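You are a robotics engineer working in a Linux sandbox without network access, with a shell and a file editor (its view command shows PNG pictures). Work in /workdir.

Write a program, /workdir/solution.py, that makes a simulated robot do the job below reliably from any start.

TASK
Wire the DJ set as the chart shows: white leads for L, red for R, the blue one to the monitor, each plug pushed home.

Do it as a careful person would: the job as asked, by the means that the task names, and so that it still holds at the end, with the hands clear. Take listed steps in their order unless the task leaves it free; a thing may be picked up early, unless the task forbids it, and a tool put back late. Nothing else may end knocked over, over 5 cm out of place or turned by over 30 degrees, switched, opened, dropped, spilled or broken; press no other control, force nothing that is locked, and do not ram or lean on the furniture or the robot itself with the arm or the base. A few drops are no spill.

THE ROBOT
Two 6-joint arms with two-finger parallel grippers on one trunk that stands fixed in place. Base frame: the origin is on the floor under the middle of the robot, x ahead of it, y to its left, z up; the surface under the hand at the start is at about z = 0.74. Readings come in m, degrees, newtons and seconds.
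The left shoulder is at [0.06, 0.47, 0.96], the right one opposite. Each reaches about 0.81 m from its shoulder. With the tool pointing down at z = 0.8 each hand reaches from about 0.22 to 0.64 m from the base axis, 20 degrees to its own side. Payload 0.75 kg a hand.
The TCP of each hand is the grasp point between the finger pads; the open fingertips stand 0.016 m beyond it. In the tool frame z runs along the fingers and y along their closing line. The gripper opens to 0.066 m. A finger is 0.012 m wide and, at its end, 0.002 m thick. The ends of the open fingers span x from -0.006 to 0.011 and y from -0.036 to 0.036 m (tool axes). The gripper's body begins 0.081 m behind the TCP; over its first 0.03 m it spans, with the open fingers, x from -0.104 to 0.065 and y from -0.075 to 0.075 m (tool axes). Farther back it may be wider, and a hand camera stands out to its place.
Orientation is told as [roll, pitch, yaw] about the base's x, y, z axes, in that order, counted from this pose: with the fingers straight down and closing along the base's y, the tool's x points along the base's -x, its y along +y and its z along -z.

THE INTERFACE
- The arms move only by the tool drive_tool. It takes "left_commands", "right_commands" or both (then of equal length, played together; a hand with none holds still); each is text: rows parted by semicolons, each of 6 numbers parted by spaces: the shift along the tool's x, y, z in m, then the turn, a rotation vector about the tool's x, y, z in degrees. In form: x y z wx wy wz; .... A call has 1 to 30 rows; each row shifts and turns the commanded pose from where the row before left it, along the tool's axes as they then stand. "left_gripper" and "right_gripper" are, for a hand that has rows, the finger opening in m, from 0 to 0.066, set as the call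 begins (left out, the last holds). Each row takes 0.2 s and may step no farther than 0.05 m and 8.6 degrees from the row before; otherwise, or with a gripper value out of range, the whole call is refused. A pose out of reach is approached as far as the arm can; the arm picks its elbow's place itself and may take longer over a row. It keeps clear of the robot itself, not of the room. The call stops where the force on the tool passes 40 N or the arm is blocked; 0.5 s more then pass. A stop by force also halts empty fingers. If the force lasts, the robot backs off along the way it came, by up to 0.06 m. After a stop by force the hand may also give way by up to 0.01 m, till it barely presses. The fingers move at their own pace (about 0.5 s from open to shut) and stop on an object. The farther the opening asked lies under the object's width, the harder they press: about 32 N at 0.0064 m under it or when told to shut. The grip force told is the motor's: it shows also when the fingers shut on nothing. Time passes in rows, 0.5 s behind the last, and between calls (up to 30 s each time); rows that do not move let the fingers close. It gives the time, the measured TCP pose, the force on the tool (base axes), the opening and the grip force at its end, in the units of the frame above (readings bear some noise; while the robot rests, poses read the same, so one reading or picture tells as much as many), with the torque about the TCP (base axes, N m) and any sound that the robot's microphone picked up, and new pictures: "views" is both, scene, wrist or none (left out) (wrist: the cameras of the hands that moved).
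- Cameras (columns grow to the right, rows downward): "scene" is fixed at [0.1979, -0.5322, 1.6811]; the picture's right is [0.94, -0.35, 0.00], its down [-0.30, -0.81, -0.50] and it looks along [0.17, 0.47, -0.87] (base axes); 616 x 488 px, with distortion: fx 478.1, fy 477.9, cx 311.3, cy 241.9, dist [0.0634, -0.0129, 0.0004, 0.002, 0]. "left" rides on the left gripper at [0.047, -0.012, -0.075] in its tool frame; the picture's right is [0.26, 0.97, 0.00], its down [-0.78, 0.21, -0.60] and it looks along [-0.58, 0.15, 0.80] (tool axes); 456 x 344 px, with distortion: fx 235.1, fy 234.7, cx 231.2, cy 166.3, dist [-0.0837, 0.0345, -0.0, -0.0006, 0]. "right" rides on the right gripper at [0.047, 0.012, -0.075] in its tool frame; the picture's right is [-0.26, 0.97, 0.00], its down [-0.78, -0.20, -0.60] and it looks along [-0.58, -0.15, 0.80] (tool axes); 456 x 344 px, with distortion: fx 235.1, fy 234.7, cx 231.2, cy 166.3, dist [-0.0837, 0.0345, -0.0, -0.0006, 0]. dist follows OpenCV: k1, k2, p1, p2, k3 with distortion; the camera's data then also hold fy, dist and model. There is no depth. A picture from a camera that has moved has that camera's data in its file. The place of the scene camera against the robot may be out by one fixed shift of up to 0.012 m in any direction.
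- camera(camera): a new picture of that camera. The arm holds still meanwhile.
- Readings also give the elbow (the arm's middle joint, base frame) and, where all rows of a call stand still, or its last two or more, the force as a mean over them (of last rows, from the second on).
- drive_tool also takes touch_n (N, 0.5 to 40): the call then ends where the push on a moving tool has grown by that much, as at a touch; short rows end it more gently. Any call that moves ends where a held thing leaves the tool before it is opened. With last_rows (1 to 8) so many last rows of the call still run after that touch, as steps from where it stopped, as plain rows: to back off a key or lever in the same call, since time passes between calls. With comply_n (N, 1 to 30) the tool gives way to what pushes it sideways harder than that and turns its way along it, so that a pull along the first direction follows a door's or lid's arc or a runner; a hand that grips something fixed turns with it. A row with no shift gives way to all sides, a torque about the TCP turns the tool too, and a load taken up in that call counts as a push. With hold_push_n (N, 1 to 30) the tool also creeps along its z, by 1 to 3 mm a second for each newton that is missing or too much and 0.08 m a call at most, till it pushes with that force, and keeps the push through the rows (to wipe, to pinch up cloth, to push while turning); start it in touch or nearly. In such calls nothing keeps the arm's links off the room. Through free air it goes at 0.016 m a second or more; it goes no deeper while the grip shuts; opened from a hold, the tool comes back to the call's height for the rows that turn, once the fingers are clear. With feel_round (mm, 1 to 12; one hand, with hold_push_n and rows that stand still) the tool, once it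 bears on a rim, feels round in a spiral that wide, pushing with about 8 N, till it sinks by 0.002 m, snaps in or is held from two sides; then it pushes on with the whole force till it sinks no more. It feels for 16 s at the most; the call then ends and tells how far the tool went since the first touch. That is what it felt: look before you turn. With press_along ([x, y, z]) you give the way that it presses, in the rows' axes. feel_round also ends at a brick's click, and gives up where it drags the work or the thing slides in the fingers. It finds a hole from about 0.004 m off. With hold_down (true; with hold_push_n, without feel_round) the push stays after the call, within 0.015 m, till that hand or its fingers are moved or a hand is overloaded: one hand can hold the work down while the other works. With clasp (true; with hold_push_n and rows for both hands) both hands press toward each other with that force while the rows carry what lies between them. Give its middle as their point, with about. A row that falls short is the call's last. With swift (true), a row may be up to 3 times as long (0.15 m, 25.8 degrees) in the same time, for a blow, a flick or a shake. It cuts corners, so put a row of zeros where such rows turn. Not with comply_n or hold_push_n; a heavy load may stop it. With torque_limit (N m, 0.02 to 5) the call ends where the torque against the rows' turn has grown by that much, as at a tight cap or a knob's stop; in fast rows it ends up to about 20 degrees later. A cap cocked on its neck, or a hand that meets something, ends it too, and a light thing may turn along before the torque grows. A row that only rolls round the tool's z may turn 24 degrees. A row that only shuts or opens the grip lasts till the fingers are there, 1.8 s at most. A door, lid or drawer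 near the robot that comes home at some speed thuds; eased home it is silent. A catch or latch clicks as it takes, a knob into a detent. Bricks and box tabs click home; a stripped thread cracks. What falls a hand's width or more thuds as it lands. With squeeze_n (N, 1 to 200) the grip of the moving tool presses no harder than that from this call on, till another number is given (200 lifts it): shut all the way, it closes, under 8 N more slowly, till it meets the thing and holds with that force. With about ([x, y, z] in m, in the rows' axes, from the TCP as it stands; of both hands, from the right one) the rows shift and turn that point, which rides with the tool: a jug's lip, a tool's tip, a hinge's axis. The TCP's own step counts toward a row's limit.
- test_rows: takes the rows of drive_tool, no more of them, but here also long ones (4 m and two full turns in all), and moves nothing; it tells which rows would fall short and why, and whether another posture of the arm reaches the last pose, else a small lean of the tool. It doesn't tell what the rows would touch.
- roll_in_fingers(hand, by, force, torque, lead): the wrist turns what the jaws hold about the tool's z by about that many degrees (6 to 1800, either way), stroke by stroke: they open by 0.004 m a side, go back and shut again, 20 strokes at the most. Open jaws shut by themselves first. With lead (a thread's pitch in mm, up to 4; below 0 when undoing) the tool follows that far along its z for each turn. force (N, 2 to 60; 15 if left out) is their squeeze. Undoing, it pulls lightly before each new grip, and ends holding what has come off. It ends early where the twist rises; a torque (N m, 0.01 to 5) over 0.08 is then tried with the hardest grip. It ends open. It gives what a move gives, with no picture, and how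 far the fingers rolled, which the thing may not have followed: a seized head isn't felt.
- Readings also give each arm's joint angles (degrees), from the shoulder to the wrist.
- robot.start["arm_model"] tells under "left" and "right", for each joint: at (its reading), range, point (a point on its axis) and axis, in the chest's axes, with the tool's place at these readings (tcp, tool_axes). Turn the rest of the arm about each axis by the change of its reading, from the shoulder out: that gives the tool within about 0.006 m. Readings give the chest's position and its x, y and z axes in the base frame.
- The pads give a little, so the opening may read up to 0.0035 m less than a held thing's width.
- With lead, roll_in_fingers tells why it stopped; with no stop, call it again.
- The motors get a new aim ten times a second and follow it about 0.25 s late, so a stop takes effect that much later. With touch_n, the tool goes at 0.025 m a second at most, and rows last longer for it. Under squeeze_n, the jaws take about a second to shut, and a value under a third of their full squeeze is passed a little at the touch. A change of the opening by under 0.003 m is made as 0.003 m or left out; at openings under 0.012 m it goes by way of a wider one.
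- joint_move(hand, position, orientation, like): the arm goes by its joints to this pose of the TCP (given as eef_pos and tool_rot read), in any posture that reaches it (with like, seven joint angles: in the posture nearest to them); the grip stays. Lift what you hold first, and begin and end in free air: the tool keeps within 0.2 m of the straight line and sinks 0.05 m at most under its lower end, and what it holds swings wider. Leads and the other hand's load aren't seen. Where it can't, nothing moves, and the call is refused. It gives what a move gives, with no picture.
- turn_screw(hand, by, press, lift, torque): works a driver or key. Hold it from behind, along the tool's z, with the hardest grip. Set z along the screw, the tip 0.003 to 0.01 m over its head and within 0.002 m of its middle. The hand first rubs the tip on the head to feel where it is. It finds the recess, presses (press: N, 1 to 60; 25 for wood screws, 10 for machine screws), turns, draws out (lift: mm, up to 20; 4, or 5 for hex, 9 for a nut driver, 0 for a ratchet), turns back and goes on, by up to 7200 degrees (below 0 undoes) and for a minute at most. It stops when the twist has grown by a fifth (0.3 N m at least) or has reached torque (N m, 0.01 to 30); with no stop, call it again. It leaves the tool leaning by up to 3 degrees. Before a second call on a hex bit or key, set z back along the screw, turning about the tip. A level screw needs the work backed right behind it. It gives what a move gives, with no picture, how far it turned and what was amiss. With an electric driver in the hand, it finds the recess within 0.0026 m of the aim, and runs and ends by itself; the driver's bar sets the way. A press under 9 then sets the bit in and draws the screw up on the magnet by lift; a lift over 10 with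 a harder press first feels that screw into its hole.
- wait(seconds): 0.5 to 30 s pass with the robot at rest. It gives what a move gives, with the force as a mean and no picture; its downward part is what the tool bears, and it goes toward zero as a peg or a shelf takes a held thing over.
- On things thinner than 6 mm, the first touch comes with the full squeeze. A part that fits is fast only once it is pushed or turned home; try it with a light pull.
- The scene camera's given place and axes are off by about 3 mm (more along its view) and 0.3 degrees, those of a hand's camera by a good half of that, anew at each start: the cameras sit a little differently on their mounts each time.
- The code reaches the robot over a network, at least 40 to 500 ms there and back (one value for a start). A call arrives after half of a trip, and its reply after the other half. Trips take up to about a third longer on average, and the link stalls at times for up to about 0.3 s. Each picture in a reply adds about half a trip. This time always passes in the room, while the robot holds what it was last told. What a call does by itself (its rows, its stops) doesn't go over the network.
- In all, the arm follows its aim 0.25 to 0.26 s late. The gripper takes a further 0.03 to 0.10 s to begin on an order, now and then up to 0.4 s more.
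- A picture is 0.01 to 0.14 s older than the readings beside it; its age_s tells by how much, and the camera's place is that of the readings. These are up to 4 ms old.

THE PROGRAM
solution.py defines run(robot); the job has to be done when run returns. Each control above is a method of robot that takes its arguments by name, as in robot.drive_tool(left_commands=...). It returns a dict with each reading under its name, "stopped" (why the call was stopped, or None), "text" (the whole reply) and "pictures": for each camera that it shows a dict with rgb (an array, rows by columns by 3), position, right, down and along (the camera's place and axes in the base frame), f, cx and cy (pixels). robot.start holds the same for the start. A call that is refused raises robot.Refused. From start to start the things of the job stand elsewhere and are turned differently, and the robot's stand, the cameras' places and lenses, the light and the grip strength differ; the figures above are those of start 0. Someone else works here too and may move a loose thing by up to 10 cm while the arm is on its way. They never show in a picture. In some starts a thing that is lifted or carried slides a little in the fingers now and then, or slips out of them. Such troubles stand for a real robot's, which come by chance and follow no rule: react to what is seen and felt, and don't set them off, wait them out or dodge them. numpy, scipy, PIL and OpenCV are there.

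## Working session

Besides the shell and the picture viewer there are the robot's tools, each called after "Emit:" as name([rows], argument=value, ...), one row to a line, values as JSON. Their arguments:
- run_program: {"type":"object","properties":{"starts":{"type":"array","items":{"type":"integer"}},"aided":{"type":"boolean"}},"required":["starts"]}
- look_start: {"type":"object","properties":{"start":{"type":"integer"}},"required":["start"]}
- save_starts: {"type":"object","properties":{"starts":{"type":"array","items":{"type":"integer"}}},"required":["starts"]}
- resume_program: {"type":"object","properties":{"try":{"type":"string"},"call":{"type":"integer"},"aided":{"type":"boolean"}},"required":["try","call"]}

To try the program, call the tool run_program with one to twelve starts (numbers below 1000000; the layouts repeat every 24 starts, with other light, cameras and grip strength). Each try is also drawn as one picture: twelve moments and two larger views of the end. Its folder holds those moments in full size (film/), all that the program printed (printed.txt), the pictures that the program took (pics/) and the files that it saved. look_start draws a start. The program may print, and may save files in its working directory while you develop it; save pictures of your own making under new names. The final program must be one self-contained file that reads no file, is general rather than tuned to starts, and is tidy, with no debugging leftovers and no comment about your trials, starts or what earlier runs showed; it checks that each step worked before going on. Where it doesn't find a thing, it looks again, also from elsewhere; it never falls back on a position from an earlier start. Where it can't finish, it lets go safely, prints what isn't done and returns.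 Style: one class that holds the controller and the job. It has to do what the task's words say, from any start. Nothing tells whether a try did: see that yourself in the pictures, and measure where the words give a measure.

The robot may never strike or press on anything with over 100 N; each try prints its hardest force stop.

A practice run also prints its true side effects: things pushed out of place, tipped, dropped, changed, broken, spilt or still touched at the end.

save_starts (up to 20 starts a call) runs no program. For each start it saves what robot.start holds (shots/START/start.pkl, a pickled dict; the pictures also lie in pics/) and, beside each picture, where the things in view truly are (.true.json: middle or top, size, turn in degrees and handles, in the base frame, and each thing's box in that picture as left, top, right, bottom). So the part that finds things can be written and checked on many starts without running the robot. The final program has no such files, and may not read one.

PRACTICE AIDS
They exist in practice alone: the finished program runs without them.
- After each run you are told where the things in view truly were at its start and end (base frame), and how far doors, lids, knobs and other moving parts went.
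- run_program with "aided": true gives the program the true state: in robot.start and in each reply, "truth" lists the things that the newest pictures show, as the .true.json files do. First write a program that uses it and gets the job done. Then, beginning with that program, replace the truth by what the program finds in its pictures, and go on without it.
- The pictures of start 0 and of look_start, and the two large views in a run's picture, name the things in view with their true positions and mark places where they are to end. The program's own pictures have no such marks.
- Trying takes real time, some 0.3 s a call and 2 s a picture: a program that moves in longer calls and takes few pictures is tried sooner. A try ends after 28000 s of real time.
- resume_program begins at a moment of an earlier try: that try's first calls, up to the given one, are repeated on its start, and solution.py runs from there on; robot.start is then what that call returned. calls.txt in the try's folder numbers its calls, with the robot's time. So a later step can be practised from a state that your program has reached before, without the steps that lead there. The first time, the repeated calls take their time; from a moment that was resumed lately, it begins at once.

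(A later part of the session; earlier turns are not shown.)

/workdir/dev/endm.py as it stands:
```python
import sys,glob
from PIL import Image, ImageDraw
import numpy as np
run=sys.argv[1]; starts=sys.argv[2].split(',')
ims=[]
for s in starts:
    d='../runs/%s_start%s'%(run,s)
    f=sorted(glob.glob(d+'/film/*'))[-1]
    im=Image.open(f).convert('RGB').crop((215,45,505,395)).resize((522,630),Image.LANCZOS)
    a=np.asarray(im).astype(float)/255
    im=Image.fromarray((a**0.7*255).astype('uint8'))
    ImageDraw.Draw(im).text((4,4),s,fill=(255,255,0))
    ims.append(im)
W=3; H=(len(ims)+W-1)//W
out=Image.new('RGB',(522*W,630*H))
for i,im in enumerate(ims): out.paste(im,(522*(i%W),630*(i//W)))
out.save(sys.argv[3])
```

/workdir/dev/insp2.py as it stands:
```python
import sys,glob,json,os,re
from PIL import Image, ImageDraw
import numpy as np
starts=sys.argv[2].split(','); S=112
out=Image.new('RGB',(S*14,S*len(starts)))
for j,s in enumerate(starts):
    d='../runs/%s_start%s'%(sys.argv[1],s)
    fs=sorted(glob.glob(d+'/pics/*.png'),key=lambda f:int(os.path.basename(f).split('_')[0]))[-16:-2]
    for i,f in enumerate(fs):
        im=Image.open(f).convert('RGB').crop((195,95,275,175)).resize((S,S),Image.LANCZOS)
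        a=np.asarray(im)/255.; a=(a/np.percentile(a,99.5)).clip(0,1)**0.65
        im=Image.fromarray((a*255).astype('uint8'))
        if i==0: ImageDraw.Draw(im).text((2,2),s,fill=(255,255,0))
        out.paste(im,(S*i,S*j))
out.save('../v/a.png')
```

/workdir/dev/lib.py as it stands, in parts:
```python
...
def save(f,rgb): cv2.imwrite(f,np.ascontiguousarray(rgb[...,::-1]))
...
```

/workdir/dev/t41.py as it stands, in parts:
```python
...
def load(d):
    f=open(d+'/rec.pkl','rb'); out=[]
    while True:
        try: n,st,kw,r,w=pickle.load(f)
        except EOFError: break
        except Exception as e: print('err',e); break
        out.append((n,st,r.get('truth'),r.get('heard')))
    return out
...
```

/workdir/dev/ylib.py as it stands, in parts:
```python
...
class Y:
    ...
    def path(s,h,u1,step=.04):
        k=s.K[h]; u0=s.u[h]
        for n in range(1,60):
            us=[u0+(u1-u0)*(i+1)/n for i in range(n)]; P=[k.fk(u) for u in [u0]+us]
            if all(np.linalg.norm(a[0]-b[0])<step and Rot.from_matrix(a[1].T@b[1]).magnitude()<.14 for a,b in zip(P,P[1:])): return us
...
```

View /workdir/runs/040_start109/film/07_839s.png

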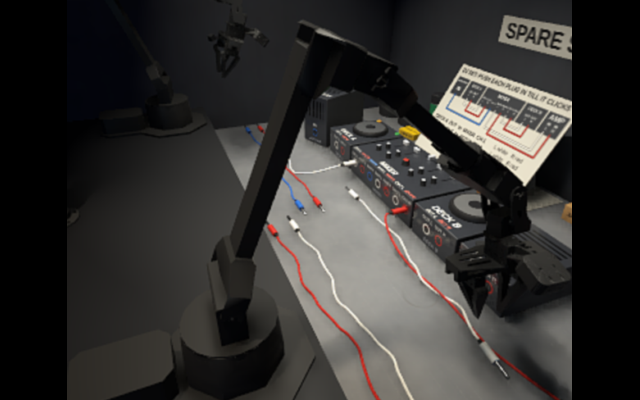

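```bash
cd /workdir/dev; cat > pm.py <<'EOF'
import sys,glob,json,os,re
from PIL import Image, ImageDraw
import numpy as np
d='../runs/%s_start%s'%(sys.argv[1],sys.argv[2]); a,b=int(sys.argv[3]),int(sys.argv[4]); side=sys.argv[5]
fs=sorted([f for f in glob.glob(d+'/pics/*%s.png'%side) if a<=int(os.path.basename(f).split('_')[0])<=b],key=lambda f:int(os.path.basename(f).split('_')[0]))
W=5; H=(len(fs)+W-1)//W
out=Image.new('RGB',(304*W,230*H))
for i,f in enumerate(fs):
    im=Image.open(f).convert('RGB').resize((304,229)); im=Image.fromarray(((np.asarray(im)/255.)**.7*255).astype('uint8')); j=json.load(open(f[:-4]+'.json'))
    ImageDraw.Draw(im).text((2,2),os.path.basename(f)+' '+str(np.round(j['position'],3)),fill=(255,255,0)); out.paste(im,(304*(i%W),230*(i//W)))
out.save('../v/a.png')
EOF
python3 pm.py 040 109 287 345 right; cat ../src/50_pick.py
```

```text
    # ---- Picking up and laying down ----

    def in_hand(self, side):
        """The middle and the axis of the held plug in the base frame."""
        held, (place, rotation) = self.arms[side].held, self.pose(side)
        return place + rotation @ held.centre, rotation @ held.axis

    @staticmethod
    def grasp(plug, tilt, roll, along=GRIP_AT, radius=BODY_RADIUS):
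        """The pose in which the shut pads lie on a plug or a piece of cord and the fingertips on the table."""
        rotation = attitude(heading_of(plug.axis), tilt, roll)
        rise = turn(level(heading_of(plug.axis)) * roll) @ Z
        tips = np.vstack([(FINGER[:4] + Y * radius) * [1, sense, 1] for sense in (1, -1)])
        place = plug.centre + plug.axis * along - rotation @ PAD
        place = place + rise * (TABLE - place[2] - (tips @ rotation[2]).min()) / rise[2]
        return Record(place=place, rotation=rotation, rise=rise, tilt=tilt, roll=roll,
                      hover=place + rise * 0.065 - plug.axis * 0.02)

    def plan_grasp(self, side, plug, tilts, most_roll):
        """The easiest grasp; a roll makes it shallow."""
        options = [self.grasp(plug, tilt, roll * DEG)
                   for tilt in tilts for roll in range(-most_roll, most_roll + 1, 5)]
        for option in options:
            option.cost = abs(option.roll) / (70 * DEG)
            option.poses = [(place, option.rotation)
                            for place in (option.place, option.place + option.rise * 0.03, option.hover)]
        return self.easiest(side, options, 0.026)

    def free_spot(self, view, plug):
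        """Where along a plug, and how wide, the fingers find least in their way; whether a cord lies ahead."""
        steps = np.arange(-34, 35) * 0.0015
        local = lattice(steps, steps, [0.0])[:, :, 0]
        clutter = self.clutter(view, plug.centre - Z * 0.002 + local @ turn(Z * heading_of(plug.axis)).T)
        along, aside = local[..., 0], np.abs(local[..., 1])

        liked = ((GRIP_AT, 0.026), (0.001, 0.02), (-0.011, 0.02), (0.009, 0.026))[plug.misgrips % 4]

        def trouble(option):
            swept = (np.abs(along - option[0]) < 0.009) & (aside > 0.0095) & (aside < option[1] / 2 + 0.005)
            return clutter[swept].mean() + (8 + 12 * plug.misgrips) * np.abs(np.subtract(option, liked)).sum()

        spot, opening = min(itertools.product(np.arange(-0.011, 0.01, 0.002), (0.02, 0.026)), key=trouble)
        ahead = (along > spot) & (along < PIN_TIP + 0.003) & (aside > 0.0095) & (aside < 0.014)
        return spot, opening, clutter[ahead].mean() > 0.06

    def pick(self, side, plug, tilt, most_roll):
        """Take a plug off the table and measure it in the fingers."""
        grasp, expected = self.plan_grasp(side, plug, [tilt], most_roll), Record(**vars(plug))
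        plug.balks += 1
        self.travel(side, grasp.hover, grasp.rotation, opening=0.04, look=True)
        view, plug.seen = self.view(side), False
        self.note([view], [plug.colour])
        grasp = self.plan_grasp(side, plug, [tilt], most_roll)
        if (not plug.seen or norm(plug.centre - expected.centre) > 0.03 or plug.axis @ expected.axis < 0.8
                or grasp.ease < -1.8):
            raise RuntimeError("a %s plug is not where it was" % plug.colour)
        spot, opening, covered = self.free_spot(view, plug)
        grasp = self.grasp(plug, tilt, grasp.roll, spot)
        self.move({side: [(grasp.place + grasp.rise * 0.024, grasp.rotation)]}, 0.015, opening=opening, look=True)
        near = self.fit_plug(self.view(side), plug.colour, plug.centre, plug.axis)
        if near.share > 0.6:
            plug.centre, plug.axis = near.centre, near.axis
        grasp = self.grasp(plug, tilt, grasp.roll, spot)
        poses, sink = [(grasp.place + grasp.rise * 0.016, grasp.rotation)], 0.002
        for _ in range(3):
            self.feel(side, poses + [(grasp.place - Z * sink, grasp.rotation)], 0.005)
            short = self.pose(side)[0][2] - grasp.place[2]
            if short < 0.0012 + 0.008 * abs(grasp.roll):
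                break
            poses, sink = [], sink + 0.002
        self.grip(side, 0.0)
        if not self.lift(side, plug, grasp.rise, covered):
            plug.misgrips, plug.seen = plug.misgrips + 1, False
            self.release(side)
            raise RuntimeError("the fingers did not get a %s plug alone" % plug.colour)
        plug.balks = 0

    def lift(self, side, plug, rise, covered):
        """Lift the gripped plug, from under a cord if it is covered; False if the fingers hold something else."""
        def fits():
            return abs(self.reply[side + "_opening"] - 0.0126) < 0.0022

        (place, rotation), back = self.pose(side), level(heading_of(plug.axis)) * -0.05 * covered
        if self.reply[side + "_opening"] > 0.0148:
            self.feel(side, [(place + rise * 0.012 - plug.axis * 0.02, rotation)], 0.004)
        if not fits():
            return False
        self.arms[side].held = Record(plug=plug, centre=(plug.centre - place) @ rotation * [1, 0, 1],
                                      axis=unit(plug.axis @ rotation * [1, 0, 1]), doubt=0.001)
        poses = [(place + back + rise * 0.004, rotation)] if covered else []
        self.move({side: poses + [(place + back + rise * 0.055, rotation)]}, 0.015, look=True)
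        if self.measure_held(self.view(side)) and fits():
            return True
        self.feel(side, [(place + back + rise * 0.006, rotation)], 0.01)
        return False

    def measure_held(self, view):
        """Measure the held plug and hide it in the view; it counts as shifted only if that fits clearly better."""
        held, (place, rotation), soft = self.arms[view.side].held, view.tool, Record(**vars(view))
        soft.layers = cv2.GaussianBlur(view.layers, (0, 0), 0.5)
        soft.layers[..., SEEN] = 1
        self.hide_finger(soft, -OUTWARD[view.side])

        def fit(slide, pitch, doubt):
            axis = rotation @ turn(Y * pitch * DEG) @ held.axis
            return self.fit_plug(soft, held.plug.colour, place + rotation @ held.centre + axis * slide, axis,
                                 -rotation[:, 2], doubt * np.array([1, 0.3, 0.6, 5, 20]), shaded=True)

        best = fit(0, 0, held.doubt)
        needed = best.share + (0.15 if held.doubt < 0.001 else 0.08)
        for slide, pitch in itertools.product((0, -0.005, 0.005, -0.011, 0.011), (0, -10, 10)):
            other = fit(slide, pitch, 0.002) if needed < 0.9 else best
            if other.share > needed:
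                best, needed = other, other.share + 0.03
        if best.share > 0.5:
            held.centre, held.axis, held.doubt = (best.centre - place) @ rotation, best.axis @ rotation, 0.0002
        self.hide_plug(view, place + rotation @ held.centre, rotation @ held.axis)
        return best.share > 0.5

    @staticmethod
    def holding(held, centre, heading, roll):
        """The tool's pose that puts the held plug level at this place and heading."""
        swing = np.cross(held.axis, -X)
        rotation = attitude(heading, 0.0, roll) @ turn(swing * np.arccos(-held.axis[0]) / max(norm(swing), 1e-9))
        return centre - rotation @ held.centre, rotation

    def lay_down(self, side, aim=None):
        """Lay the held plug on a free spot near the aim, or near the hand, from which it can go to its socket."""
        held = self.arms[side].held
        plug, (centre, axis), best = held.plug, aim or self.in_hand(side), None
        spots = [Record(centre=place, axis=way, cost=norm(place - centre) + 0.1 * norm(way - axis) + crowding)
                 for place, crowding in self.free_places(plug) for way in map(level, np.arange(-90, 91, 30) * DEG)]
        for spot in sorted(spots, key=lambda s: s.cost):
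            if best and 0.6 - 2 * spot.cost <= best.worth:
                break
            option = self.easiest(side, [
                Record(cost=abs(roll) / 60, poses=[self.holding(held, spot.centre, heading_of(spot.axis), roll * DEG)])
                for roll in (0, -10, 10)], 0.026)
            if option.ease > 0:
                option.ease = min(self.plan(spot, plug.socket).ease, 0.6)
            option.spot, option.worth = spot, max(option.ease, -0.5 - 3 * (option.room < 0.33)) - 2 * spot.cost
            if not best or option.worth > best.worth:
                best = option
        place, rotation = best.poses[0]
        self.travel(side, place + Z * 0.02, rotation)
        self.feel(side, [(place + Z * 0.001, rotation)], 0.005)
        plug.centre, plug.axis, plug.seen, plug.laid = best.spot.centre, best.spot.axis, False, True
        self.release(side)
        self.follow(plug)

    def follow(self, plug):
        """Expect a lead's other plug to have been drawn after this one."""
        mate = self.plugs[MATE[plug.socket]]
        if mate.centre is not None and norm(mate.centre - plug.centre) > LEAD_LENGTH:
            mate.axis = unit(mate.centre - plug.centre)
            mate.centre, mate.seen = plug.centre + mate.axis * LEAD_SPAN, False

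    def release(self, side):
        """Open the fingers and draw them up, off the plug and clear of the cords."""
        self.arms[side].held = None
        self.grip(side, 0.026)
        place, rotation = self.pose(side)
        rise, back = unit(Z - rotation[:, 1] * rotation[2, 1]), rotation[:, 0] * [1, 1, 0]
        self.move({side: [(place + rise * up + back * aft, rotation)
                          for up, aft in ((0.02, 0.0), (0.05, 0.012), (0.1, 0.025))]}, 0.015)

    def plan_cord_grasp(self, plug):
        """The easiest grasp of a free piece of the cord behind a plug, or None if no cord is seen there."""
        shows, options = self.tracer(plug.colour), []
        points = self.trace(plug, 20 if plug.tugs % 2 == 0 else 40, shows)[0][0]
        shown = shows(points)
        liked = (0.05, 0.1, 0.15)[plug.tugs % 3]
        for k in range(2, len(points) - 1):
            if shown[:k + 2].mean() > 0.6 and shown[k - 1:k + 2].min() > 0.5:
                axis, patch = unit(points[k - 1] - points[k + 1]), lattice(*[np.arange(-24, 25)] * 2, [0]) * 0.0015
                along, aside = np.abs(patch[:, :, 0] @ axis), norm(np.cross(patch[:, :, 0], axis))
                clutter = np.max([self.clutter(view, points[k] + patch[:, :, 0]) for view in self.overview], axis=0)
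                crowding = clutter[(along < 0.012) & (aside > 0.006) & (aside < 0.02)].mean()
                for sense, tilt, roll in itertools.product((1, -1), (0, 20), (0, -15, 15)):
                    piece = Record(centre=points[k], axis=axis * sense)
                    option = self.grasp(piece, tilt * DEG, roll * DEG, 0.0, CORD_RADIUS)
                    option.point = points[k]
                    option.cost = 1.5 * crowding + 2 * abs(k * 0.01 - CONE_END - liked) + abs(roll) / 70
                    option.poses = [(option.place + option.rise * up, option.rotation) for up in (0, 0.03, 0.07)]
                    options.append(option)
        return options and max((self.easiest(side, [Record(**vars(option)) for option in options], 0.022)
                                for side in SIDES), key=lambda option: option.ease)

    def tug(self, plug):
        """Drag a plug that can't be taken to a free place by its cord."""
        hanging = self.overhang(plug)
        grasp, drags, face = self.plan_cord_grasp(plug), [], self.devices["mixer"].centre[0]
        plug.tugs, plug.balks = plug.tugs + 1, 1
        if not grasp:
            plug.tries += 4
            raise RuntimeError("neither a %s plug nor its cord is seen" % plug.colour)
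        side, span, lift = grasp.side, norm(grasp.point - plug.centre), 0.01 + hanging / 3
        for place, crowding in self.free_places(plug):
            end, far = place + unit(place - plug.centre) * (span + hanging), norm(place - plug.centre)
            if 0.05 < far < 0.2 and self.within_lead(plug, end, -0.06 - span - hanging):
                shift = (end - grasp.point) * [1, 1, 0]
                cost = crowding + (4 * (0.2 - far) if hanging else 2 * norm(shift)) + 4 * max(end[0] + 0.19 - face, 0)
                drags.append(Record(centre=place, cost=cost, poses=[(grasp.place + shift + Z * lift, grasp.rotation)]))
        drag = self.easiest(side, drags, 0.022)
        if not drag or min(grasp.ease, drag.ease) < -1.9:
            plug.tries += 2
            raise RuntimeError("the cord of a %s plug is out of reach" % plug.colour)
        self.travel(side, *grasp.poses[2], opening=0.022)
        self.feel(side, [grasp.poses[1], (grasp.place - Z * 0.003, grasp.rotation)], 0.006)
        if self.reply[side + "_wrist_force"][2] > 17:
            self.feel(side, [grasp.poses[0]], 0.006)
        self.grip(side, 0.0)
        if self.reply[side + "_opening"] > 0.0006:
            self.move({side: [(grasp.place + grasp.rise * (lift + 0.01), grasp.rotation), drag.poses[0]]}, 0.015)
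            plug.centre, plug.axis = drag.centre, unit(plug.centre - drag.centre)
        plug.seen = plug.sought = False
        self.release(side)
```

View /workdir/v/a.png

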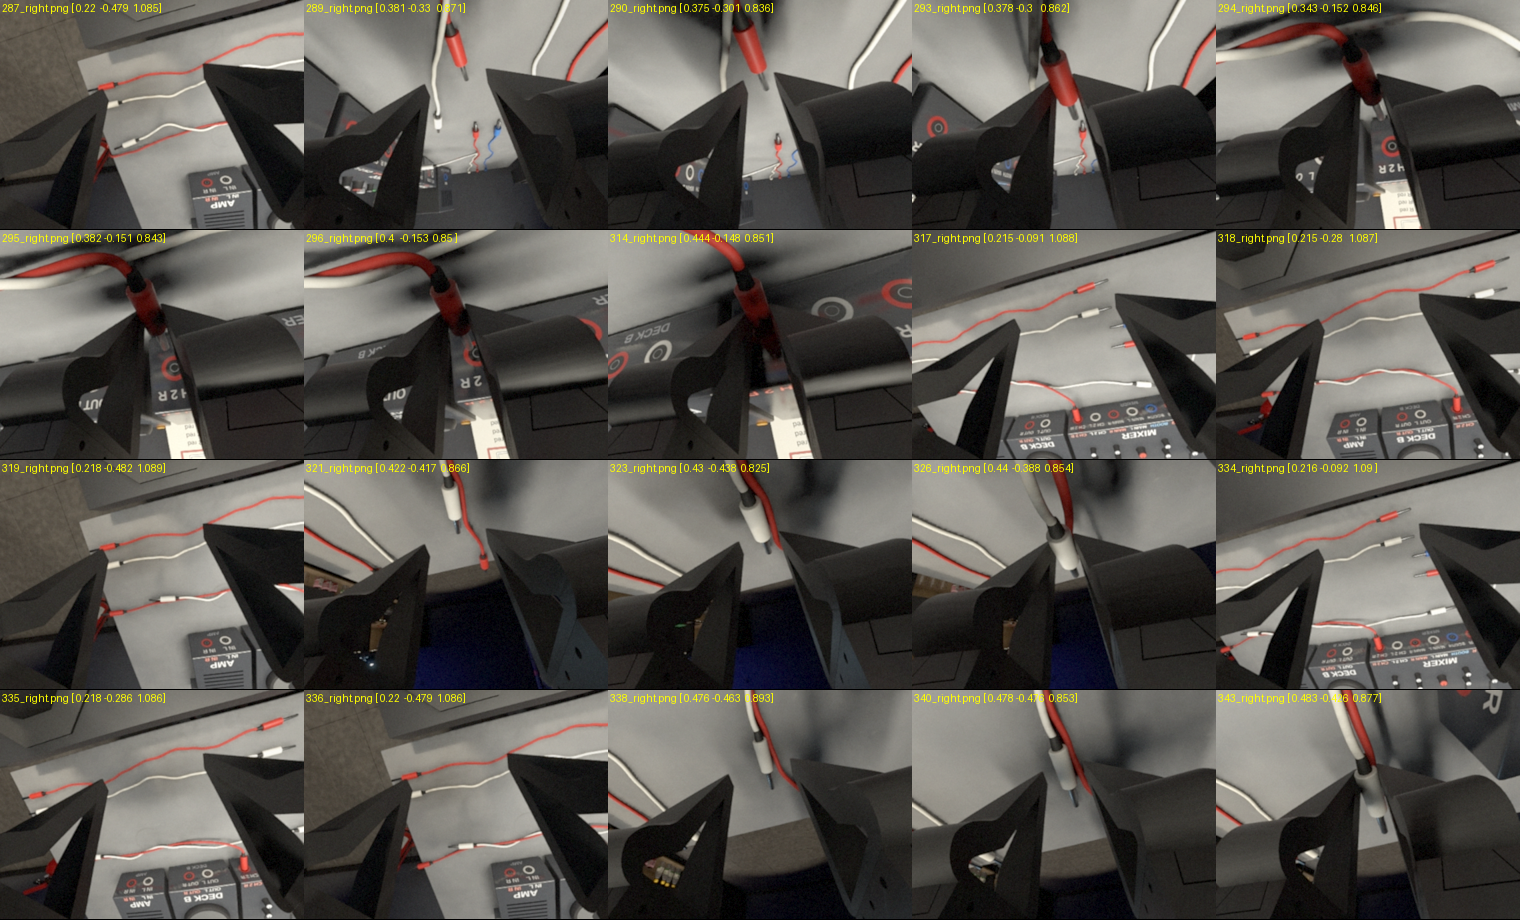

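Emit:
run_program(starts=[112,113,114,115,116,117,118,119,120,121,122,123])

```text
start 112: the program ran to its end; ended at 1437 s after 609 calls; force stops 0; side effects: none; picture: runs/041_start112/film.png
truly, at the start (base frame, m): white lead middle [0.482, -0.093, 0.743]; white plug middle [0.484, 0.191, 0.747], turned 4.0 degrees; white plug middle [0.48, -0.377, 0.747], turned 4.0 degrees; red lead middle [0.409, 0.063, 0.743]; red plug middle [0.407, 0.348, 0.747], turned 171.0 degrees; red plug middle [0.413, -0.22, 0.747], turned 4.0 degrees; white lead middle [0.369, -0.095, 0.743]; white plug middle [0.377, 0.188, 0.747], turned 174.0 degrees; white plug middle [0.362, -0.38, 0.747], turned 2.0 degrees; red lead middle [0.334, 0.045, 0.745]; red plug middle [0.345, 0.326, 0.747], turned 2.0 degrees; red plug middle [0.232, -0.207, 0.747], turned 153.0 degrees; blue lead middle [0.317, -0.06, 0.743]; blue plug middle [0.31, 0.225, 0.747], turned 5.0 degrees; blue plug middle [0.321, -0.343, 0.747], turned 179.0 degrees; white lead middle [0.29, 0.043, 0.744]
truly, at the end (base frame, m): white lead middle [0.383, -0.214, 0.763]; white plug middle [0.517, -0.12, 0.785], turned 87.0 degrees; white plug middle [0.518, -0.258, 0.785], turned 93.0 degrees; red lead middle [0.377, -0.264, 0.76]; red plug middle [0.518, -0.165, 0.785], turned -34.0 degrees; red plug middle [0.517, -0.303, 0.785], turned -97.0 degrees; white lead middle [0.377, 0.187, 0.761]; white plug middle [0.517, 0.245, 0.785], turned 85.0 degrees; white plug middle [0.518, 0.105, 0.785], turned 92.0 degrees; red lead middle [0.401, -0.261, 0.768]; red plug middle [0.518, -0.075, 0.785], turned -83.0 degrees; red plug middle [0.518, -0.45, 0.785], turned 135.0 degrees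; blue lead middle [0.381, 0.178, 0.764]; blue plug middle [0.492, 0.367, 0.785], turned -92.0 degrees; blue plug middle [0.518, 0.015, 0.785], turned 94.0 degrees; white lead middle [0.397, -0.214, 0.768]
All plugs are home.

start 113: the program ran to its end; ended at 1531 s after 613 calls; force stops 0; side effects: none; picture: runs/041_start113/film.png
truly, at the start (base frame, m): white lead middle [0.466, -0.011, 0.743]; white plug middle [0.475, 0.273, 0.747], turned 3.0 degrees; white plug middle [0.457, -0.295, 0.747], turned 3.0 degrees; red lead middle [0.415, -0.007, 0.743]; red plug middle [0.414, 0.277, 0.747], turned 172.0 degrees; red plug middle [0.419, -0.291, 0.747], turned 4.0 degrees; white lead middle [0.381, -0.06, 0.743]; white plug middle [0.382, 0.224, 0.747], turned 174.0 degrees; white plug middle [0.382, -0.344, 0.747], turned 6.0 degrees; red lead middle [0.352, 0.038, 0.743]; red plug middle [0.357, 0.322, 0.747], turned 175.0 degrees; red plug middle [0.349, -0.246, 0.747], turned 174.0 degrees; blue lead middle [0.316, -0.041, 0.743]; blue plug middle [0.312, 0.243, 0.747], turned 5.0 degrees; blue plug middle [0.317, -0.325, 0.747], turned 178.0 degrees; white lead middle [0.271, -0.004, 0.743]
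truly, at the end (base frame, m): white lead middle [0.377, -0.211, 0.758]; white plug middle [0.517, -0.259, 0.785], turned -94.0 degrees; red lead middle [0.369, -0.239, 0.761]; red plug middle [0.518, -0.165, 0.785], turned -85.0 degrees; red plug middle [0.518, -0.304, 0.785], turned 106.0 degrees; white lead middle [0.38, 0.193, 0.763]; red lead middle [0.4, -0.259, 0.765]; red plug middle [0.517, -0.449, 0.785], turned 119.0 degrees; blue lead middle [0.391, 0.182, 0.768]; blue plug middle [0.518, 0.361, 0.785], turned 88.0 degrees; white lead middle [0.397, -0.217, 0.771]; white plug middle [0.518, -0.404, 0.785], turned 92.0 degrees; red lead middle [0.379, 0.163, 0.766]; monitor speaker middle [0.616, 0.36, 0.825], turned -90.0 degrees; small amplifier middle [0.616, -0.427, 0.782], turned -90.0 degrees
All plugs are home.

start 114: the program ran to its end; ended at 2013 s after 740 calls; force stops 0; side effects: none; picture: runs/041_start114/film.png
truly, at the start (base frame, m): white lead middle [0.533, 0.138, 0.743]; white plug middle [0.523, 0.421, 0.747], turned 7.0 degrees; white plug middle [0.542, -0.146, 0.747], turned 4.0 degrees; red lead middle [0.474, 0.134, 0.743]; red plug middle [0.484, 0.418, 0.747], turned 170.0 degrees; red plug middle [0.467, -0.149, 0.747], turned 3.0 degrees; white lead middle [0.493, 0.057, 0.745]; white plug middle [0.371, 0.304, 0.747], turned -149.0 degrees; white plug middle [0.517, -0.216, 0.747], turned -11.0 degrees; red lead middle [0.429, 0.191, 0.743]; red plug middle [0.444, 0.474, 0.747], turned 173.0 degrees; red plug middle [0.45, -0.09, 0.747], turned -172.0 degrees; blue lead middle [0.385, 0.006, 0.743]; blue plug middle [0.356, 0.289, 0.747], turned 11.0 degrees; blue plug middle [0.407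, -0.276, 0.747], turned -177.0 degrees; white lead middle [0.324, 0.098, 0.743]
truly, at the end (base frame, m): white lead middle [0.422, -0.057, 0.757]; white plug middle [0.567, 0.03, 0.785], turned -79.0 degrees; white plug middle [0.568, -0.111, 0.785], turned -93.0 degrees; red lead middle [0.415, -0.094, 0.763]; red plug middle [0.568, -0.015, 0.785], turned -90.0 degrees; red plug middle [0.568, -0.156, 0.785], turned -89.0 degrees; white lead middle [0.415, 0.328, 0.763]; white plug middle [0.567, 0.388, 0.785], turned -95.0 degrees; white plug middle [0.568, 0.255, 0.785], turned -87.0 degrees; red lead middle [0.45, -0.11, 0.765]; red plug middle [0.567, 0.075, 0.785], turned 88.0 degrees; red plug middle [0.568, -0.299, 0.785], turned 102.0 degrees; blue lead middle [0.44, 0.333, 0.765]; blue plug middle [0.568, 0.51, 0.785], turned -90.0 degrees; blue plug middle [0.568, 0.165, 0.785], turned 95.0 degrees; white lead middle [0.45, -0.06, 0.766]
Setback: the fingers did not get a red plug alone
Setback: a plug slipped out of the left hand
All plugs are home.

start 115: the program ran to its end; ended at 1546 s after 650 calls; force stops 0; side effects: none; picture: runs/041_start115/film.png
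truly, at the start (base frame, m): white lead middle [0.462, 0.062, 0.744]; white plug middle [0.459, 0.346, 0.747], turned -175.0 degrees; white plug middle [0.459, -0.223, 0.747], turned 1.0 degrees; red lead middle [0.446, 0.168, 0.743]; red plug middle [0.388, 0.446, 0.747], turned -179.0 degrees; red plug middle [0.499, -0.112, 0.747], turned 11.0 degrees; white lead middle [0.402, -0.087, 0.743]; white plug middle [0.32, 0.173, 0.752], turned 91.0 degrees; white plug middle [0.402, -0.368, 0.747], turned 35.0 degrees; red lead middle [0.35, 0.098, 0.743]; red plug middle [0.346, 0.382, 0.747], turned 175.0 degrees; red plug middle [0.354, -0.186, 0.747], turned 176.0 degrees; blue lead middle [0.31, 0.101, 0.743]; blue plug middle [0.312, 0.386, 0.747], turned 2.0 degrees; blue plug middle [0.305, -0.182, 0.747], turned 177.0 degrees; white lead middle [0.298, 0.139, 0.745]
truly, at the end (base frame, m): white lead middle [0.367, -0.075, 0.761]; white plug middle [0.517, -0.019, 0.785], turned 89.0 degrees; white plug middle [0.518, -0.152, 0.785], turned 98.0 degrees; red lead middle [0.368, -0.126, 0.764]; red plug middle [0.517, -0.064, 0.785], turned 88.0 degrees; red plug middle [0.518, -0.197, 0.785], turned 90.0 degrees; white lead middle [0.375, 0.288, 0.759]; white plug middle [0.517, 0.338, 0.785], turned 40.0 degrees; white plug middle [0.518, 0.205, 0.785], turned 94.0 degrees; red lead middle [0.402, -0.16, 0.76]; red plug middle [0.517, 0.025, 0.785], turned 88.0 degrees; red plug middle [0.517, -0.347, 0.785], turned 88.0 degrees; blue lead middle [0.384, 0.279, 0.763]; blue plug middle [0.507, 0.463, 0.785], turned 101.0 degrees; blue plug middle [0.518, 0.116, 0.785], turned 96.0 degrees; white lead middle [0.397, -0.116, 0.762]
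All plugs are home.

start 116: the program ran to its end; ended at 1626 s after 645 calls; force stops 0; side effects: none; picture: runs/041_start116/film.png
truly, at the start (base frame, m): white lead middle [0.436, -0.022, 0.744]; white plug middle [0.497, 0.243, 0.747], turned -42.0 degrees; white plug middle [0.434, -0.302, 0.747], turned 174.0 degrees; red lead middle [0.431, 0.167, 0.745]; red plug middle [0.455, 0.449, 0.747], turned 176.0 degrees; red plug middle [0.405, -0.112, 0.747], turned -30.0 degrees; white lead middle [0.393, -0.01, 0.743]; white plug middle [0.386, 0.274, 0.747], turned 170.0 degrees; white plug middle [0.403, -0.294, 0.747], turned 7.0 degrees; red lead middle [0.342, 0.17, 0.743]; red plug middle [0.344, 0.452, 0.747], turned -180.0 degrees; red plug middle [0.293, -0.107, 0.747], turned -38.0 degrees; blue lead middle [0.323, 0.011, 0.743]; blue plug middle [0.308, 0.293, 0.747], turned 3.0 degrees; blue plug middle [0.362, -0.268, 0.747], turned -176.0 degrees; white lead middle [0.281, 0.154, 0.743]
truly, at the end (base frame, m): white lead middle [0.383, -0.135, 0.762]; white plug middle [0.518, -0.153, 0.785], turned -88.0 degrees; red lead middle [0.381, -0.175, 0.759]; red plug middle [0.518, -0.065, 0.785], turned -90.0 degrees; red plug middle [0.518, -0.198, 0.785], turned -90.0 degrees; white lead middle [0.373, 0.279, 0.759]; white plug middle [0.517, 0.338, 0.785], turned 88.0 degrees; white plug middle [0.518, 0.205, 0.785], turned -93.0 degrees; red lead middle [0.405, -0.167, 0.769]; red plug middle [0.518, -0.363, 0.785], turned 92.0 degrees; blue lead middle [0.39, 0.283, 0.764]; blue plug middle [0.517, 0.46, 0.785], turned -90.0 degrees; blue plug middle [0.518, 0.115, 0.785], turned 94.0 degrees; white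 lead middle [0.402, -0.123, 0.769]; white plug middle [0.517, 0.07, 0.785], turned -87.0 degrees; white plug middle [0.518, -0.318, 0.785], turned -92.0 degrees
Setback: the plug has come out of CH 2 R
All plugs are home.

start 117: the program ran to its end; ended at 1753 s after 692 calls; force stops 0; side effects: none; picture: runs/041_start117/film.png
truly, at the start (base frame, m): white lead middle [0.459, -0.126, 0.743]; white plug middle [0.459, 0.158, 0.747], turned 4.0 degrees; white plug middle [0.459, -0.41, 0.747], turned 5.0 degrees; red lead middle [0.426, 0.031, 0.743]; red plug middle [0.423, 0.315, 0.747], turned 173.0 degrees; red plug middle [0.431, -0.253, 0.747], turned 4.0 degrees; white lead middle [0.391, -0.066, 0.743]; white plug middle [0.385, 0.218, 0.747], turned 175.0 degrees; white plug middle [0.399, -0.35, 0.747], turned 7.0 degrees; red lead middle [0.347, -0.058, 0.743]; red plug middle [0.34, 0.225, 0.747], turned -9.0 degrees; red plug middle [0.355, -0.342, 0.747], turned -179.0 degrees; blue lead middle [0.326, -0.154, 0.743]; blue plug middle [0.309, 0.13, 0.747], turned -19.0 degrees; blue plug middle [0.341, -0.437, 0.747], turned -177.0 degrees; white lead middle [0.319, 0.053, 0.743]
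truly, at the end (base frame, m): white lead middle [0.388, -0.217, 0.763]; red lead middle [0.378, -0.268, 0.76]; red plug middle [0.517, -0.298, 0.785], turned 131.0 degrees; white lead middle [0.373, 0.18, 0.759]; white plug middle [0.518, 0.238, 0.785], turned 72.0 degrees; red lead middle [0.41, -0.274, 0.771]; red plug middle [0.518, -0.475, 0.785], turned 95.0 degrees; blue lead middle [0.372, 0.174, 0.762]; blue plug middle [0.481, 0.36, 0.785], turned -62.0 degrees; white lead middle [0.405, -0.226, 0.77]; white plug middle [0.517, -0.43, 0.785], turned 97.0 degrees; red lead middle [0.365, 0.13, 0.763]; red plug middle [0.518, 0.193, 0.785], turned -90.0 degrees; monitor speaker middle [0.578, 0.371, 0.825], turned -83.0 degrees; small amplifier middle [0.616, -0.453, 0.782], turned -90.0 degrees
All plugs are home.

start 118: the program ran to its end; ended at 1820 s after 640 calls; force stops 0; side effects: none; picture: runs/041_start118/film.png
truly, at the start (base frame, m): white lead middle [0.488, -0.183, 0.743]; white plug middle [0.476, 0.101, 0.747], turned 7.0 degrees; white plug middle [0.499, -0.466, 0.747], turned 7.0 degrees; red lead middle [0.428, -0.028, 0.743]; red plug middle [0.444, 0.256, 0.747], turned 169.0 degrees; red plug middle [0.415, -0.311, 0.747], turned 0.0 degrees; white lead middle [0.367, -0.107, 0.743]; white plug middle [0.373, 0.176, 0.747], turned 174.0 degrees; white plug middle [0.364, -0.392, 0.747], turned 5.0 degrees; red lead middle [0.35, 0.04, 0.743]; red plug middle [0.352, 0.323, 0.747], turned 175.0 degrees; red plug middle [0.347, -0.245, 0.747], turned 176.0 degrees; blue lead middle [0.314, -0.062, 0.743]; blue plug middle [0.305, 0.222, 0.747], turned 6.0 degrees; blue plug middle [0.319, -0.346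, 0.747], turned 179.0 degrees; white lead middle [0.266, 0.038, 0.743]
truly, at the end (base frame, m): white lead middle [0.375, -0.205, 0.758]; white plug middle [0.518, -0.12, 0.785], turned 87.0 degrees; white plug middle [0.518, -0.257, 0.785], turned -93.0 degrees; red lead middle [0.37, -0.243, 0.759]; red plug middle [0.518, -0.165, 0.785], turned 75.0 degrees; red plug middle [0.517, -0.302, 0.785], turned 110.0 degrees; white lead middle [0.375, 0.176, 0.759]; white plug middle [0.518, 0.238, 0.785], turned -86.0 degrees; white plug middle [0.518, 0.105, 0.785], turned 95.0 degrees; red lead middle [0.4, -0.255, 0.77]; red plug middle [0.518, -0.075, 0.785], turned 85.0 degrees; red plug middle [0.518, -0.45, 0.785], turned 29.0 degrees; blue lead middle [0.391, 0.181, 0.763]; blue plug middle [0.518, 0.361, 0.785], turned -90.0 degrees; blue plug middle [0.517, 0.015, 0.785], turned 92.0 degrees; white lead middle [0.399, -0.222, 0.768]
Setback: the socket AMP IN R is not seen
Setback: the socket AMP IN R is not seen
All plugs are home.

start 119: the program ran to its end; ended at 1584 s after 672 calls; force stops 0; side effects: none; picture: runs/041_start119/film.png
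truly, at the start (base frame, m): white lead middle [0.469, 0.122, 0.746]; white plug middle [0.503, 0.38, 0.747], turned -36.0 degrees; white plug middle [0.51, -0.151, 0.747], turned 178.0 degrees; red lead middle [0.449, 0.265, 0.744]; red plug middle [0.433, 0.549, 0.747], turned 4.0 degrees; red plug middle [0.465, -0.018, 0.751], turned -162.0 degrees; white lead middle [0.475, 0.046, 0.743]; white plug middle [0.543, 0.322, 0.747], turned 131.0 degrees; white plug middle [0.416, -0.232, 0.747], turned -2.0 degrees; red lead middle [0.401, 0.147, 0.743]; red plug middle [0.392, 0.431, 0.747], turned 176.0 degrees; red plug middle [0.409, -0.137, 0.747], turned 177.0 degrees; blue lead middle [0.361, 0.068, 0.743]; blue plug middle [0.356, 0.352, 0.747], turned 5.0 degrees; blue plug middle [0.364, -0.216, 0.747], turned 179.0 degrees; white lead middle [0.323, 0.186, 0.743]
truly, at the end (base frame, m): white lead middle [0.424, -0.003, 0.757]; white plug middle [0.568, 0.08, 0.785], turned -87.0 degrees; white plug middle [0.567, -0.052, 0.785], turned -91.0 degrees; red lead middle [0.45, -0.07, 0.766]; red plug middle [0.568, 0.035, 0.785], turned -89.0 degrees; red plug middle [0.568, -0.097, 0.785], turned -91.0 degrees; white lead middle [0.42, 0.371, 0.76]; white plug middle [0.567, 0.441, 0.785], turned -83.0 degrees; white plug middle [0.568, 0.305, 0.785], turned -93.0 degrees; red lead middle [0.456, -0.071, 0.768]; red plug middle [0.568, 0.124, 0.785], turned -71.0 degrees; red plug middle [0.568, -0.273, 0.785], turned -94.0 degrees; blue lead middle [0.422, 0.345, 0.765]; blue plug middle [0.54, 0.544, 0.785], turned -49.0 degrees; blue plug middle [0.567, 0.215, 0.785], turned 93.0 degrees; white lead middle [0.458, -0.037, 0.768]
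All plugs are home.

start 120: the program ran to its end; ended at 1531 s after 615 calls; force stops 0; side effects: none; picture: runs/041_start120/film.png
truly, at the start (base frame, m): white lead middle [0.482, -0.047, 0.743]; white plug middle [0.465, 0.236, 0.747], turned 8.0 degrees; white plug middle [0.499, -0.33, 0.747], turned 8.0 degrees; red lead middle [0.387, 0.043, 0.743]; red plug middle [0.377, 0.325, 0.747], turned 33.0 degrees; red plug middle [0.389, -0.238, 0.747], turned 7.0 degrees; white lead middle [0.395, -0.094, 0.744]; white plug middle [0.355, 0.187, 0.747], turned 12.0 degrees; white plug middle [0.421, -0.378, 0.747], turned -177.0 degrees; red lead middle [0.335, 0.096, 0.743]; red plug middle [0.328, 0.38, 0.747], turned 176.0 degrees; red plug middle [0.342, -0.188, 0.747], turned 177.0 degrees; blue lead middle [0.307, -0.113, 0.743]; blue plug middle [0.311, 0.172, 0.747], turned 0.0 degrees; blue plug middle [0.31, -0.396, 0.747], turned 178.0 degrees; white lead middle [0.282, 0.008, 0.743]
truly, at the end (base frame, m): white lead middle [0.378, -0.212, 0.758]; white plug middle [0.518, -0.253, 0.785], turned 93.0 degrees; red lead middle [0.369, -0.237, 0.761]; red plug middle [0.518, -0.298, 0.785], turned 93.0 degrees; red lead middle [0.402, -0.261, 0.765]; red plug middle [0.518, -0.451, 0.785], turned 88.0 degrees; blue lead middle [0.393, 0.19, 0.765]; blue plug middle [0.516, 0.37, 0.785], turned 88.0 degrees; white lead middle [0.397, -0.217, 0.771]; white plug middle [0.518, -0.405, 0.785], turned 103.0 degrees; red lead middle [0.365, 0.132, 0.764]; monitor speaker middle [0.615, 0.368, 0.825], turned -91.0 degrees; small amplifier middle [0.616, -0.428, 0.782], turned -90.0 degrees
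All plugs are home.

start 121: the program ran to its end; ended at 1752 s after 726 calls; force stops 2, the hardest at 46 N; side effects: none; picture: runs/041_start121/film.png
truly, at the start (base frame, m): white lead middle [0.545, 0.084, 0.743]; white plug middle [0.545, 0.368, 0.747], turned 4.0 degrees; white plug middle [0.545, -0.2, 0.747], turned 5.0 degrees; red lead middle [0.495, 0.135, 0.743]; red plug middle [0.512, 0.419, 0.747], turned 169.0 degrees; red plug middle [0.48, -0.148, 0.747], turned 0.0 degrees; white lead middle [0.417, 0.005, 0.744]; white plug middle [0.416, 0.287, 0.747], turned 178.0 degrees; white plug middle [0.404, -0.278, 0.747], turned -5.0 degrees; red lead middle [0.419, 0.139, 0.745]; red plug middle [0.443, 0.417, 0.747], turned -174.0 degrees; red plug middle [0.323, -0.125, 0.747], turned -28.0 degrees; blue lead middle [0.402, -0.027, 0.743]; blue plug middle [0.368, 0.255, 0.747], turned 1.0 degrees; blue plug middle [0.442, -0.306, 0.747], turned 180.0 degrees; white lead middle [0.288, 0.221, 0.745]
truly, at the end (base frame, m): white lead middle [0.417, -0.027, 0.76]; white plug middle [0.568, 0.031, 0.785], turned -68.0 degrees; white plug middle [0.567, -0.103, 0.785], turned -93.0 degrees; red lead middle [0.45, -0.12, 0.768]; red plug middle [0.568, -0.014, 0.785], turned 89.0 degrees; red plug middle [0.568, -0.148, 0.785], turned 90.0 degrees; white lead middle [0.425, 0.331, 0.762]; white plug middle [0.567, 0.391, 0.785], turned -88.0 degrees; white plug middle [0.567, 0.255, 0.785], turned 91.0 degrees; red lead middle [0.452, -0.113, 0.76]; red plug middle [0.568, 0.075, 0.785], turned 88.0 degrees; red plug middle [0.567, -0.302, 0.785], turned 90.0 degrees; blue lead middle [0.436, 0.324, 0.764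]; blue plug middle [0.555, 0.517, 0.785], turned -82.0 degrees; blue plug middle [0.568, 0.166, 0.785], turned 93.0 degrees; white lead middle [0.454, -0.08, 0.762]
Setback: the fingers did not get a red plug alone
All plugs are home.

start 122: the program ran to its end; ended at 1600 s after 671 calls; force stops 0; side effects: none; picture: runs/041_start122/film.png
truly, at the start (base frame, m): white lead middle [0.439, -0.157, 0.744]; white plug middle [0.495, 0.118, 0.747], turned -17.0 degrees; white plug middle [0.436, -0.438, 0.747], turned -178.0 degrees; red lead middle [0.462, -0.001, 0.743]; red plug middle [0.439, 0.281, 0.747], turned 178.0 degrees; red plug middle [0.478, -0.283, 0.747], turned -4.0 degrees; white lead middle [0.37, -0.062, 0.744]; white plug middle [0.371, 0.219, 0.747], turned 174.0 degrees; white plug middle [0.374, -0.346, 0.747], turned -1.0 degrees; red lead middle [0.377, 0.098, 0.743]; red plug middle [0.414, 0.377, 0.747], turned 169.0 degrees; red plug middle [0.348, -0.182, 0.747], turned 177.0 degrees; blue lead middle [0.328, -0.072, 0.744]; blue plug middle [0.397, 0.199, 0.752], turned -14.0 degrees; blue plug middle [0.319, -0.354, 0.747], turned 178.0 degrees; white lead middle [0.288, 0.053, 0.743]
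truly, at the end (base frame, m): white lead middle [0.401, -0.249, 0.762]; white plug middle [0.518, -0.253, 0.785], turned 92.0 degrees; red lead middle [0.393, -0.269, 0.76]; red plug middle [0.518, -0.298, 0.785], turned -92.0 degrees; white lead middle [0.372, 0.178, 0.759]; red lead middle [0.394, -0.262, 0.764]; red plug middle [0.517, -0.446, 0.785], turned 87.0 degrees; blue lead middle [0.389, 0.186, 0.769]; blue plug middle [0.518, 0.361, 0.785], turned 83.0 degrees; blue plug middle [0.517, 0.014, 0.785], turned 92.0 degrees; white lead middle [0.394, -0.216, 0.771]; white plug middle [0.517, -0.031, 0.785], turned -30.0 degrees; white plug middle [0.518, -0.401, 0.785], turned -92.0 degrees; red lead middle [0.368, 0.148, 0.761]; monitor speaker middle [0.616, 0.361, 0.825], turned -90.0 degrees; small amplifier middle [0.616, -0.424, 0.782], turned -90.0 degrees
Setback: the fingers did not get a white plug alone
All plugs are home.

start 123: the program ran to its end; ended at 1757 s after 631 calls; force stops 2, the hardest at 55 N; side effects: none; picture: runs/041_start123/film.png
truly, at the start (base frame, m): white lead middle [0.464, -0.063, 0.743]; white plug middle [0.471, 0.221, 0.747], turned 3.0 degrees; white plug middle [0.457, -0.347, 0.747], turned 4.0 degrees; red lead middle [0.494, 0.094, 0.743]; red plug middle [0.496, 0.379, 0.747], turned 172.0 degrees; red plug middle [0.495, -0.189, 0.747], turned 3.0 degrees; white lead middle [0.396, -0.029, 0.743]; white plug middle [0.403, 0.254, 0.747], turned 150.0 degrees; white plug middle [0.407, -0.313, 0.747], turned 9.0 degrees; red lead middle [0.356, 0.189, 0.743]; red plug middle [0.382, 0.471, 0.747], turned 172.0 degrees; red plug middle [0.345, -0.093, 0.747], turned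 178.0 degrees; blue lead middle [0.3, 0.15, 0.743]; blue plug middle [0.298, 0.435, 0.747], turned 5.0 degrees; blue plug middle [0.3, -0.133, 0.747], turned 178.0 degrees; white lead middle [0.366, 0.082, 0.743]
truly, at the end (base frame, m): white lead middle [0.382, -0.124, 0.759]; white plug middle [0.518, -0.02, 0.785], turned 88.0 degrees; white plug middle [0.517, -0.154, 0.785], turned -134.0 degrees; red lead middle [0.369, -0.129, 0.763]; red plug middle [0.518, -0.065, 0.785], turned 86.0 degrees; white lead middle [0.37, 0.274, 0.761]; white plug middle [0.517, 0.336, 0.785], turned -82.0 degrees; white plug middle [0.517, 0.205, 0.785], turned 108.0 degrees; red lead middle [0.419, -0.179, 0.761]; red plug middle [0.517, 0.025, 0.785], turned 90.0 degrees; red plug middle [0.516, -0.385, 0.785], turned 89.0 degrees; blue lead middle [0.388, 0.285, 0.77]; blue plug middle [0.516, 0.46, 0.785], turned -91.0 degrees; blue plug middle [0.518, 0.115, 0.785], turned -116.0 degrees; white lead middle [0.41, -0.133, 0.77]; white plug middle [0.517, 0.07, 0.785], turned 88.0 degrees
All plugs are home.
```

```bash
cd /workdir/dev; cmp ../solution.py ../runs/041_start123/solution.py && cmp ../solution.py ../runs/040_start100/solution.py && echo same file; python3 insp2.py 041 112,113,114,115,116,117,118,119,120,121,122,123; cp ../v/a.png ../v/c.png; python3 endm.py 041 112,113,114,115,116,117 ../v/a.png; python3 endm.py 041 118,119,120,121,122,123 ../v/b.png
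```

```text
same file
```

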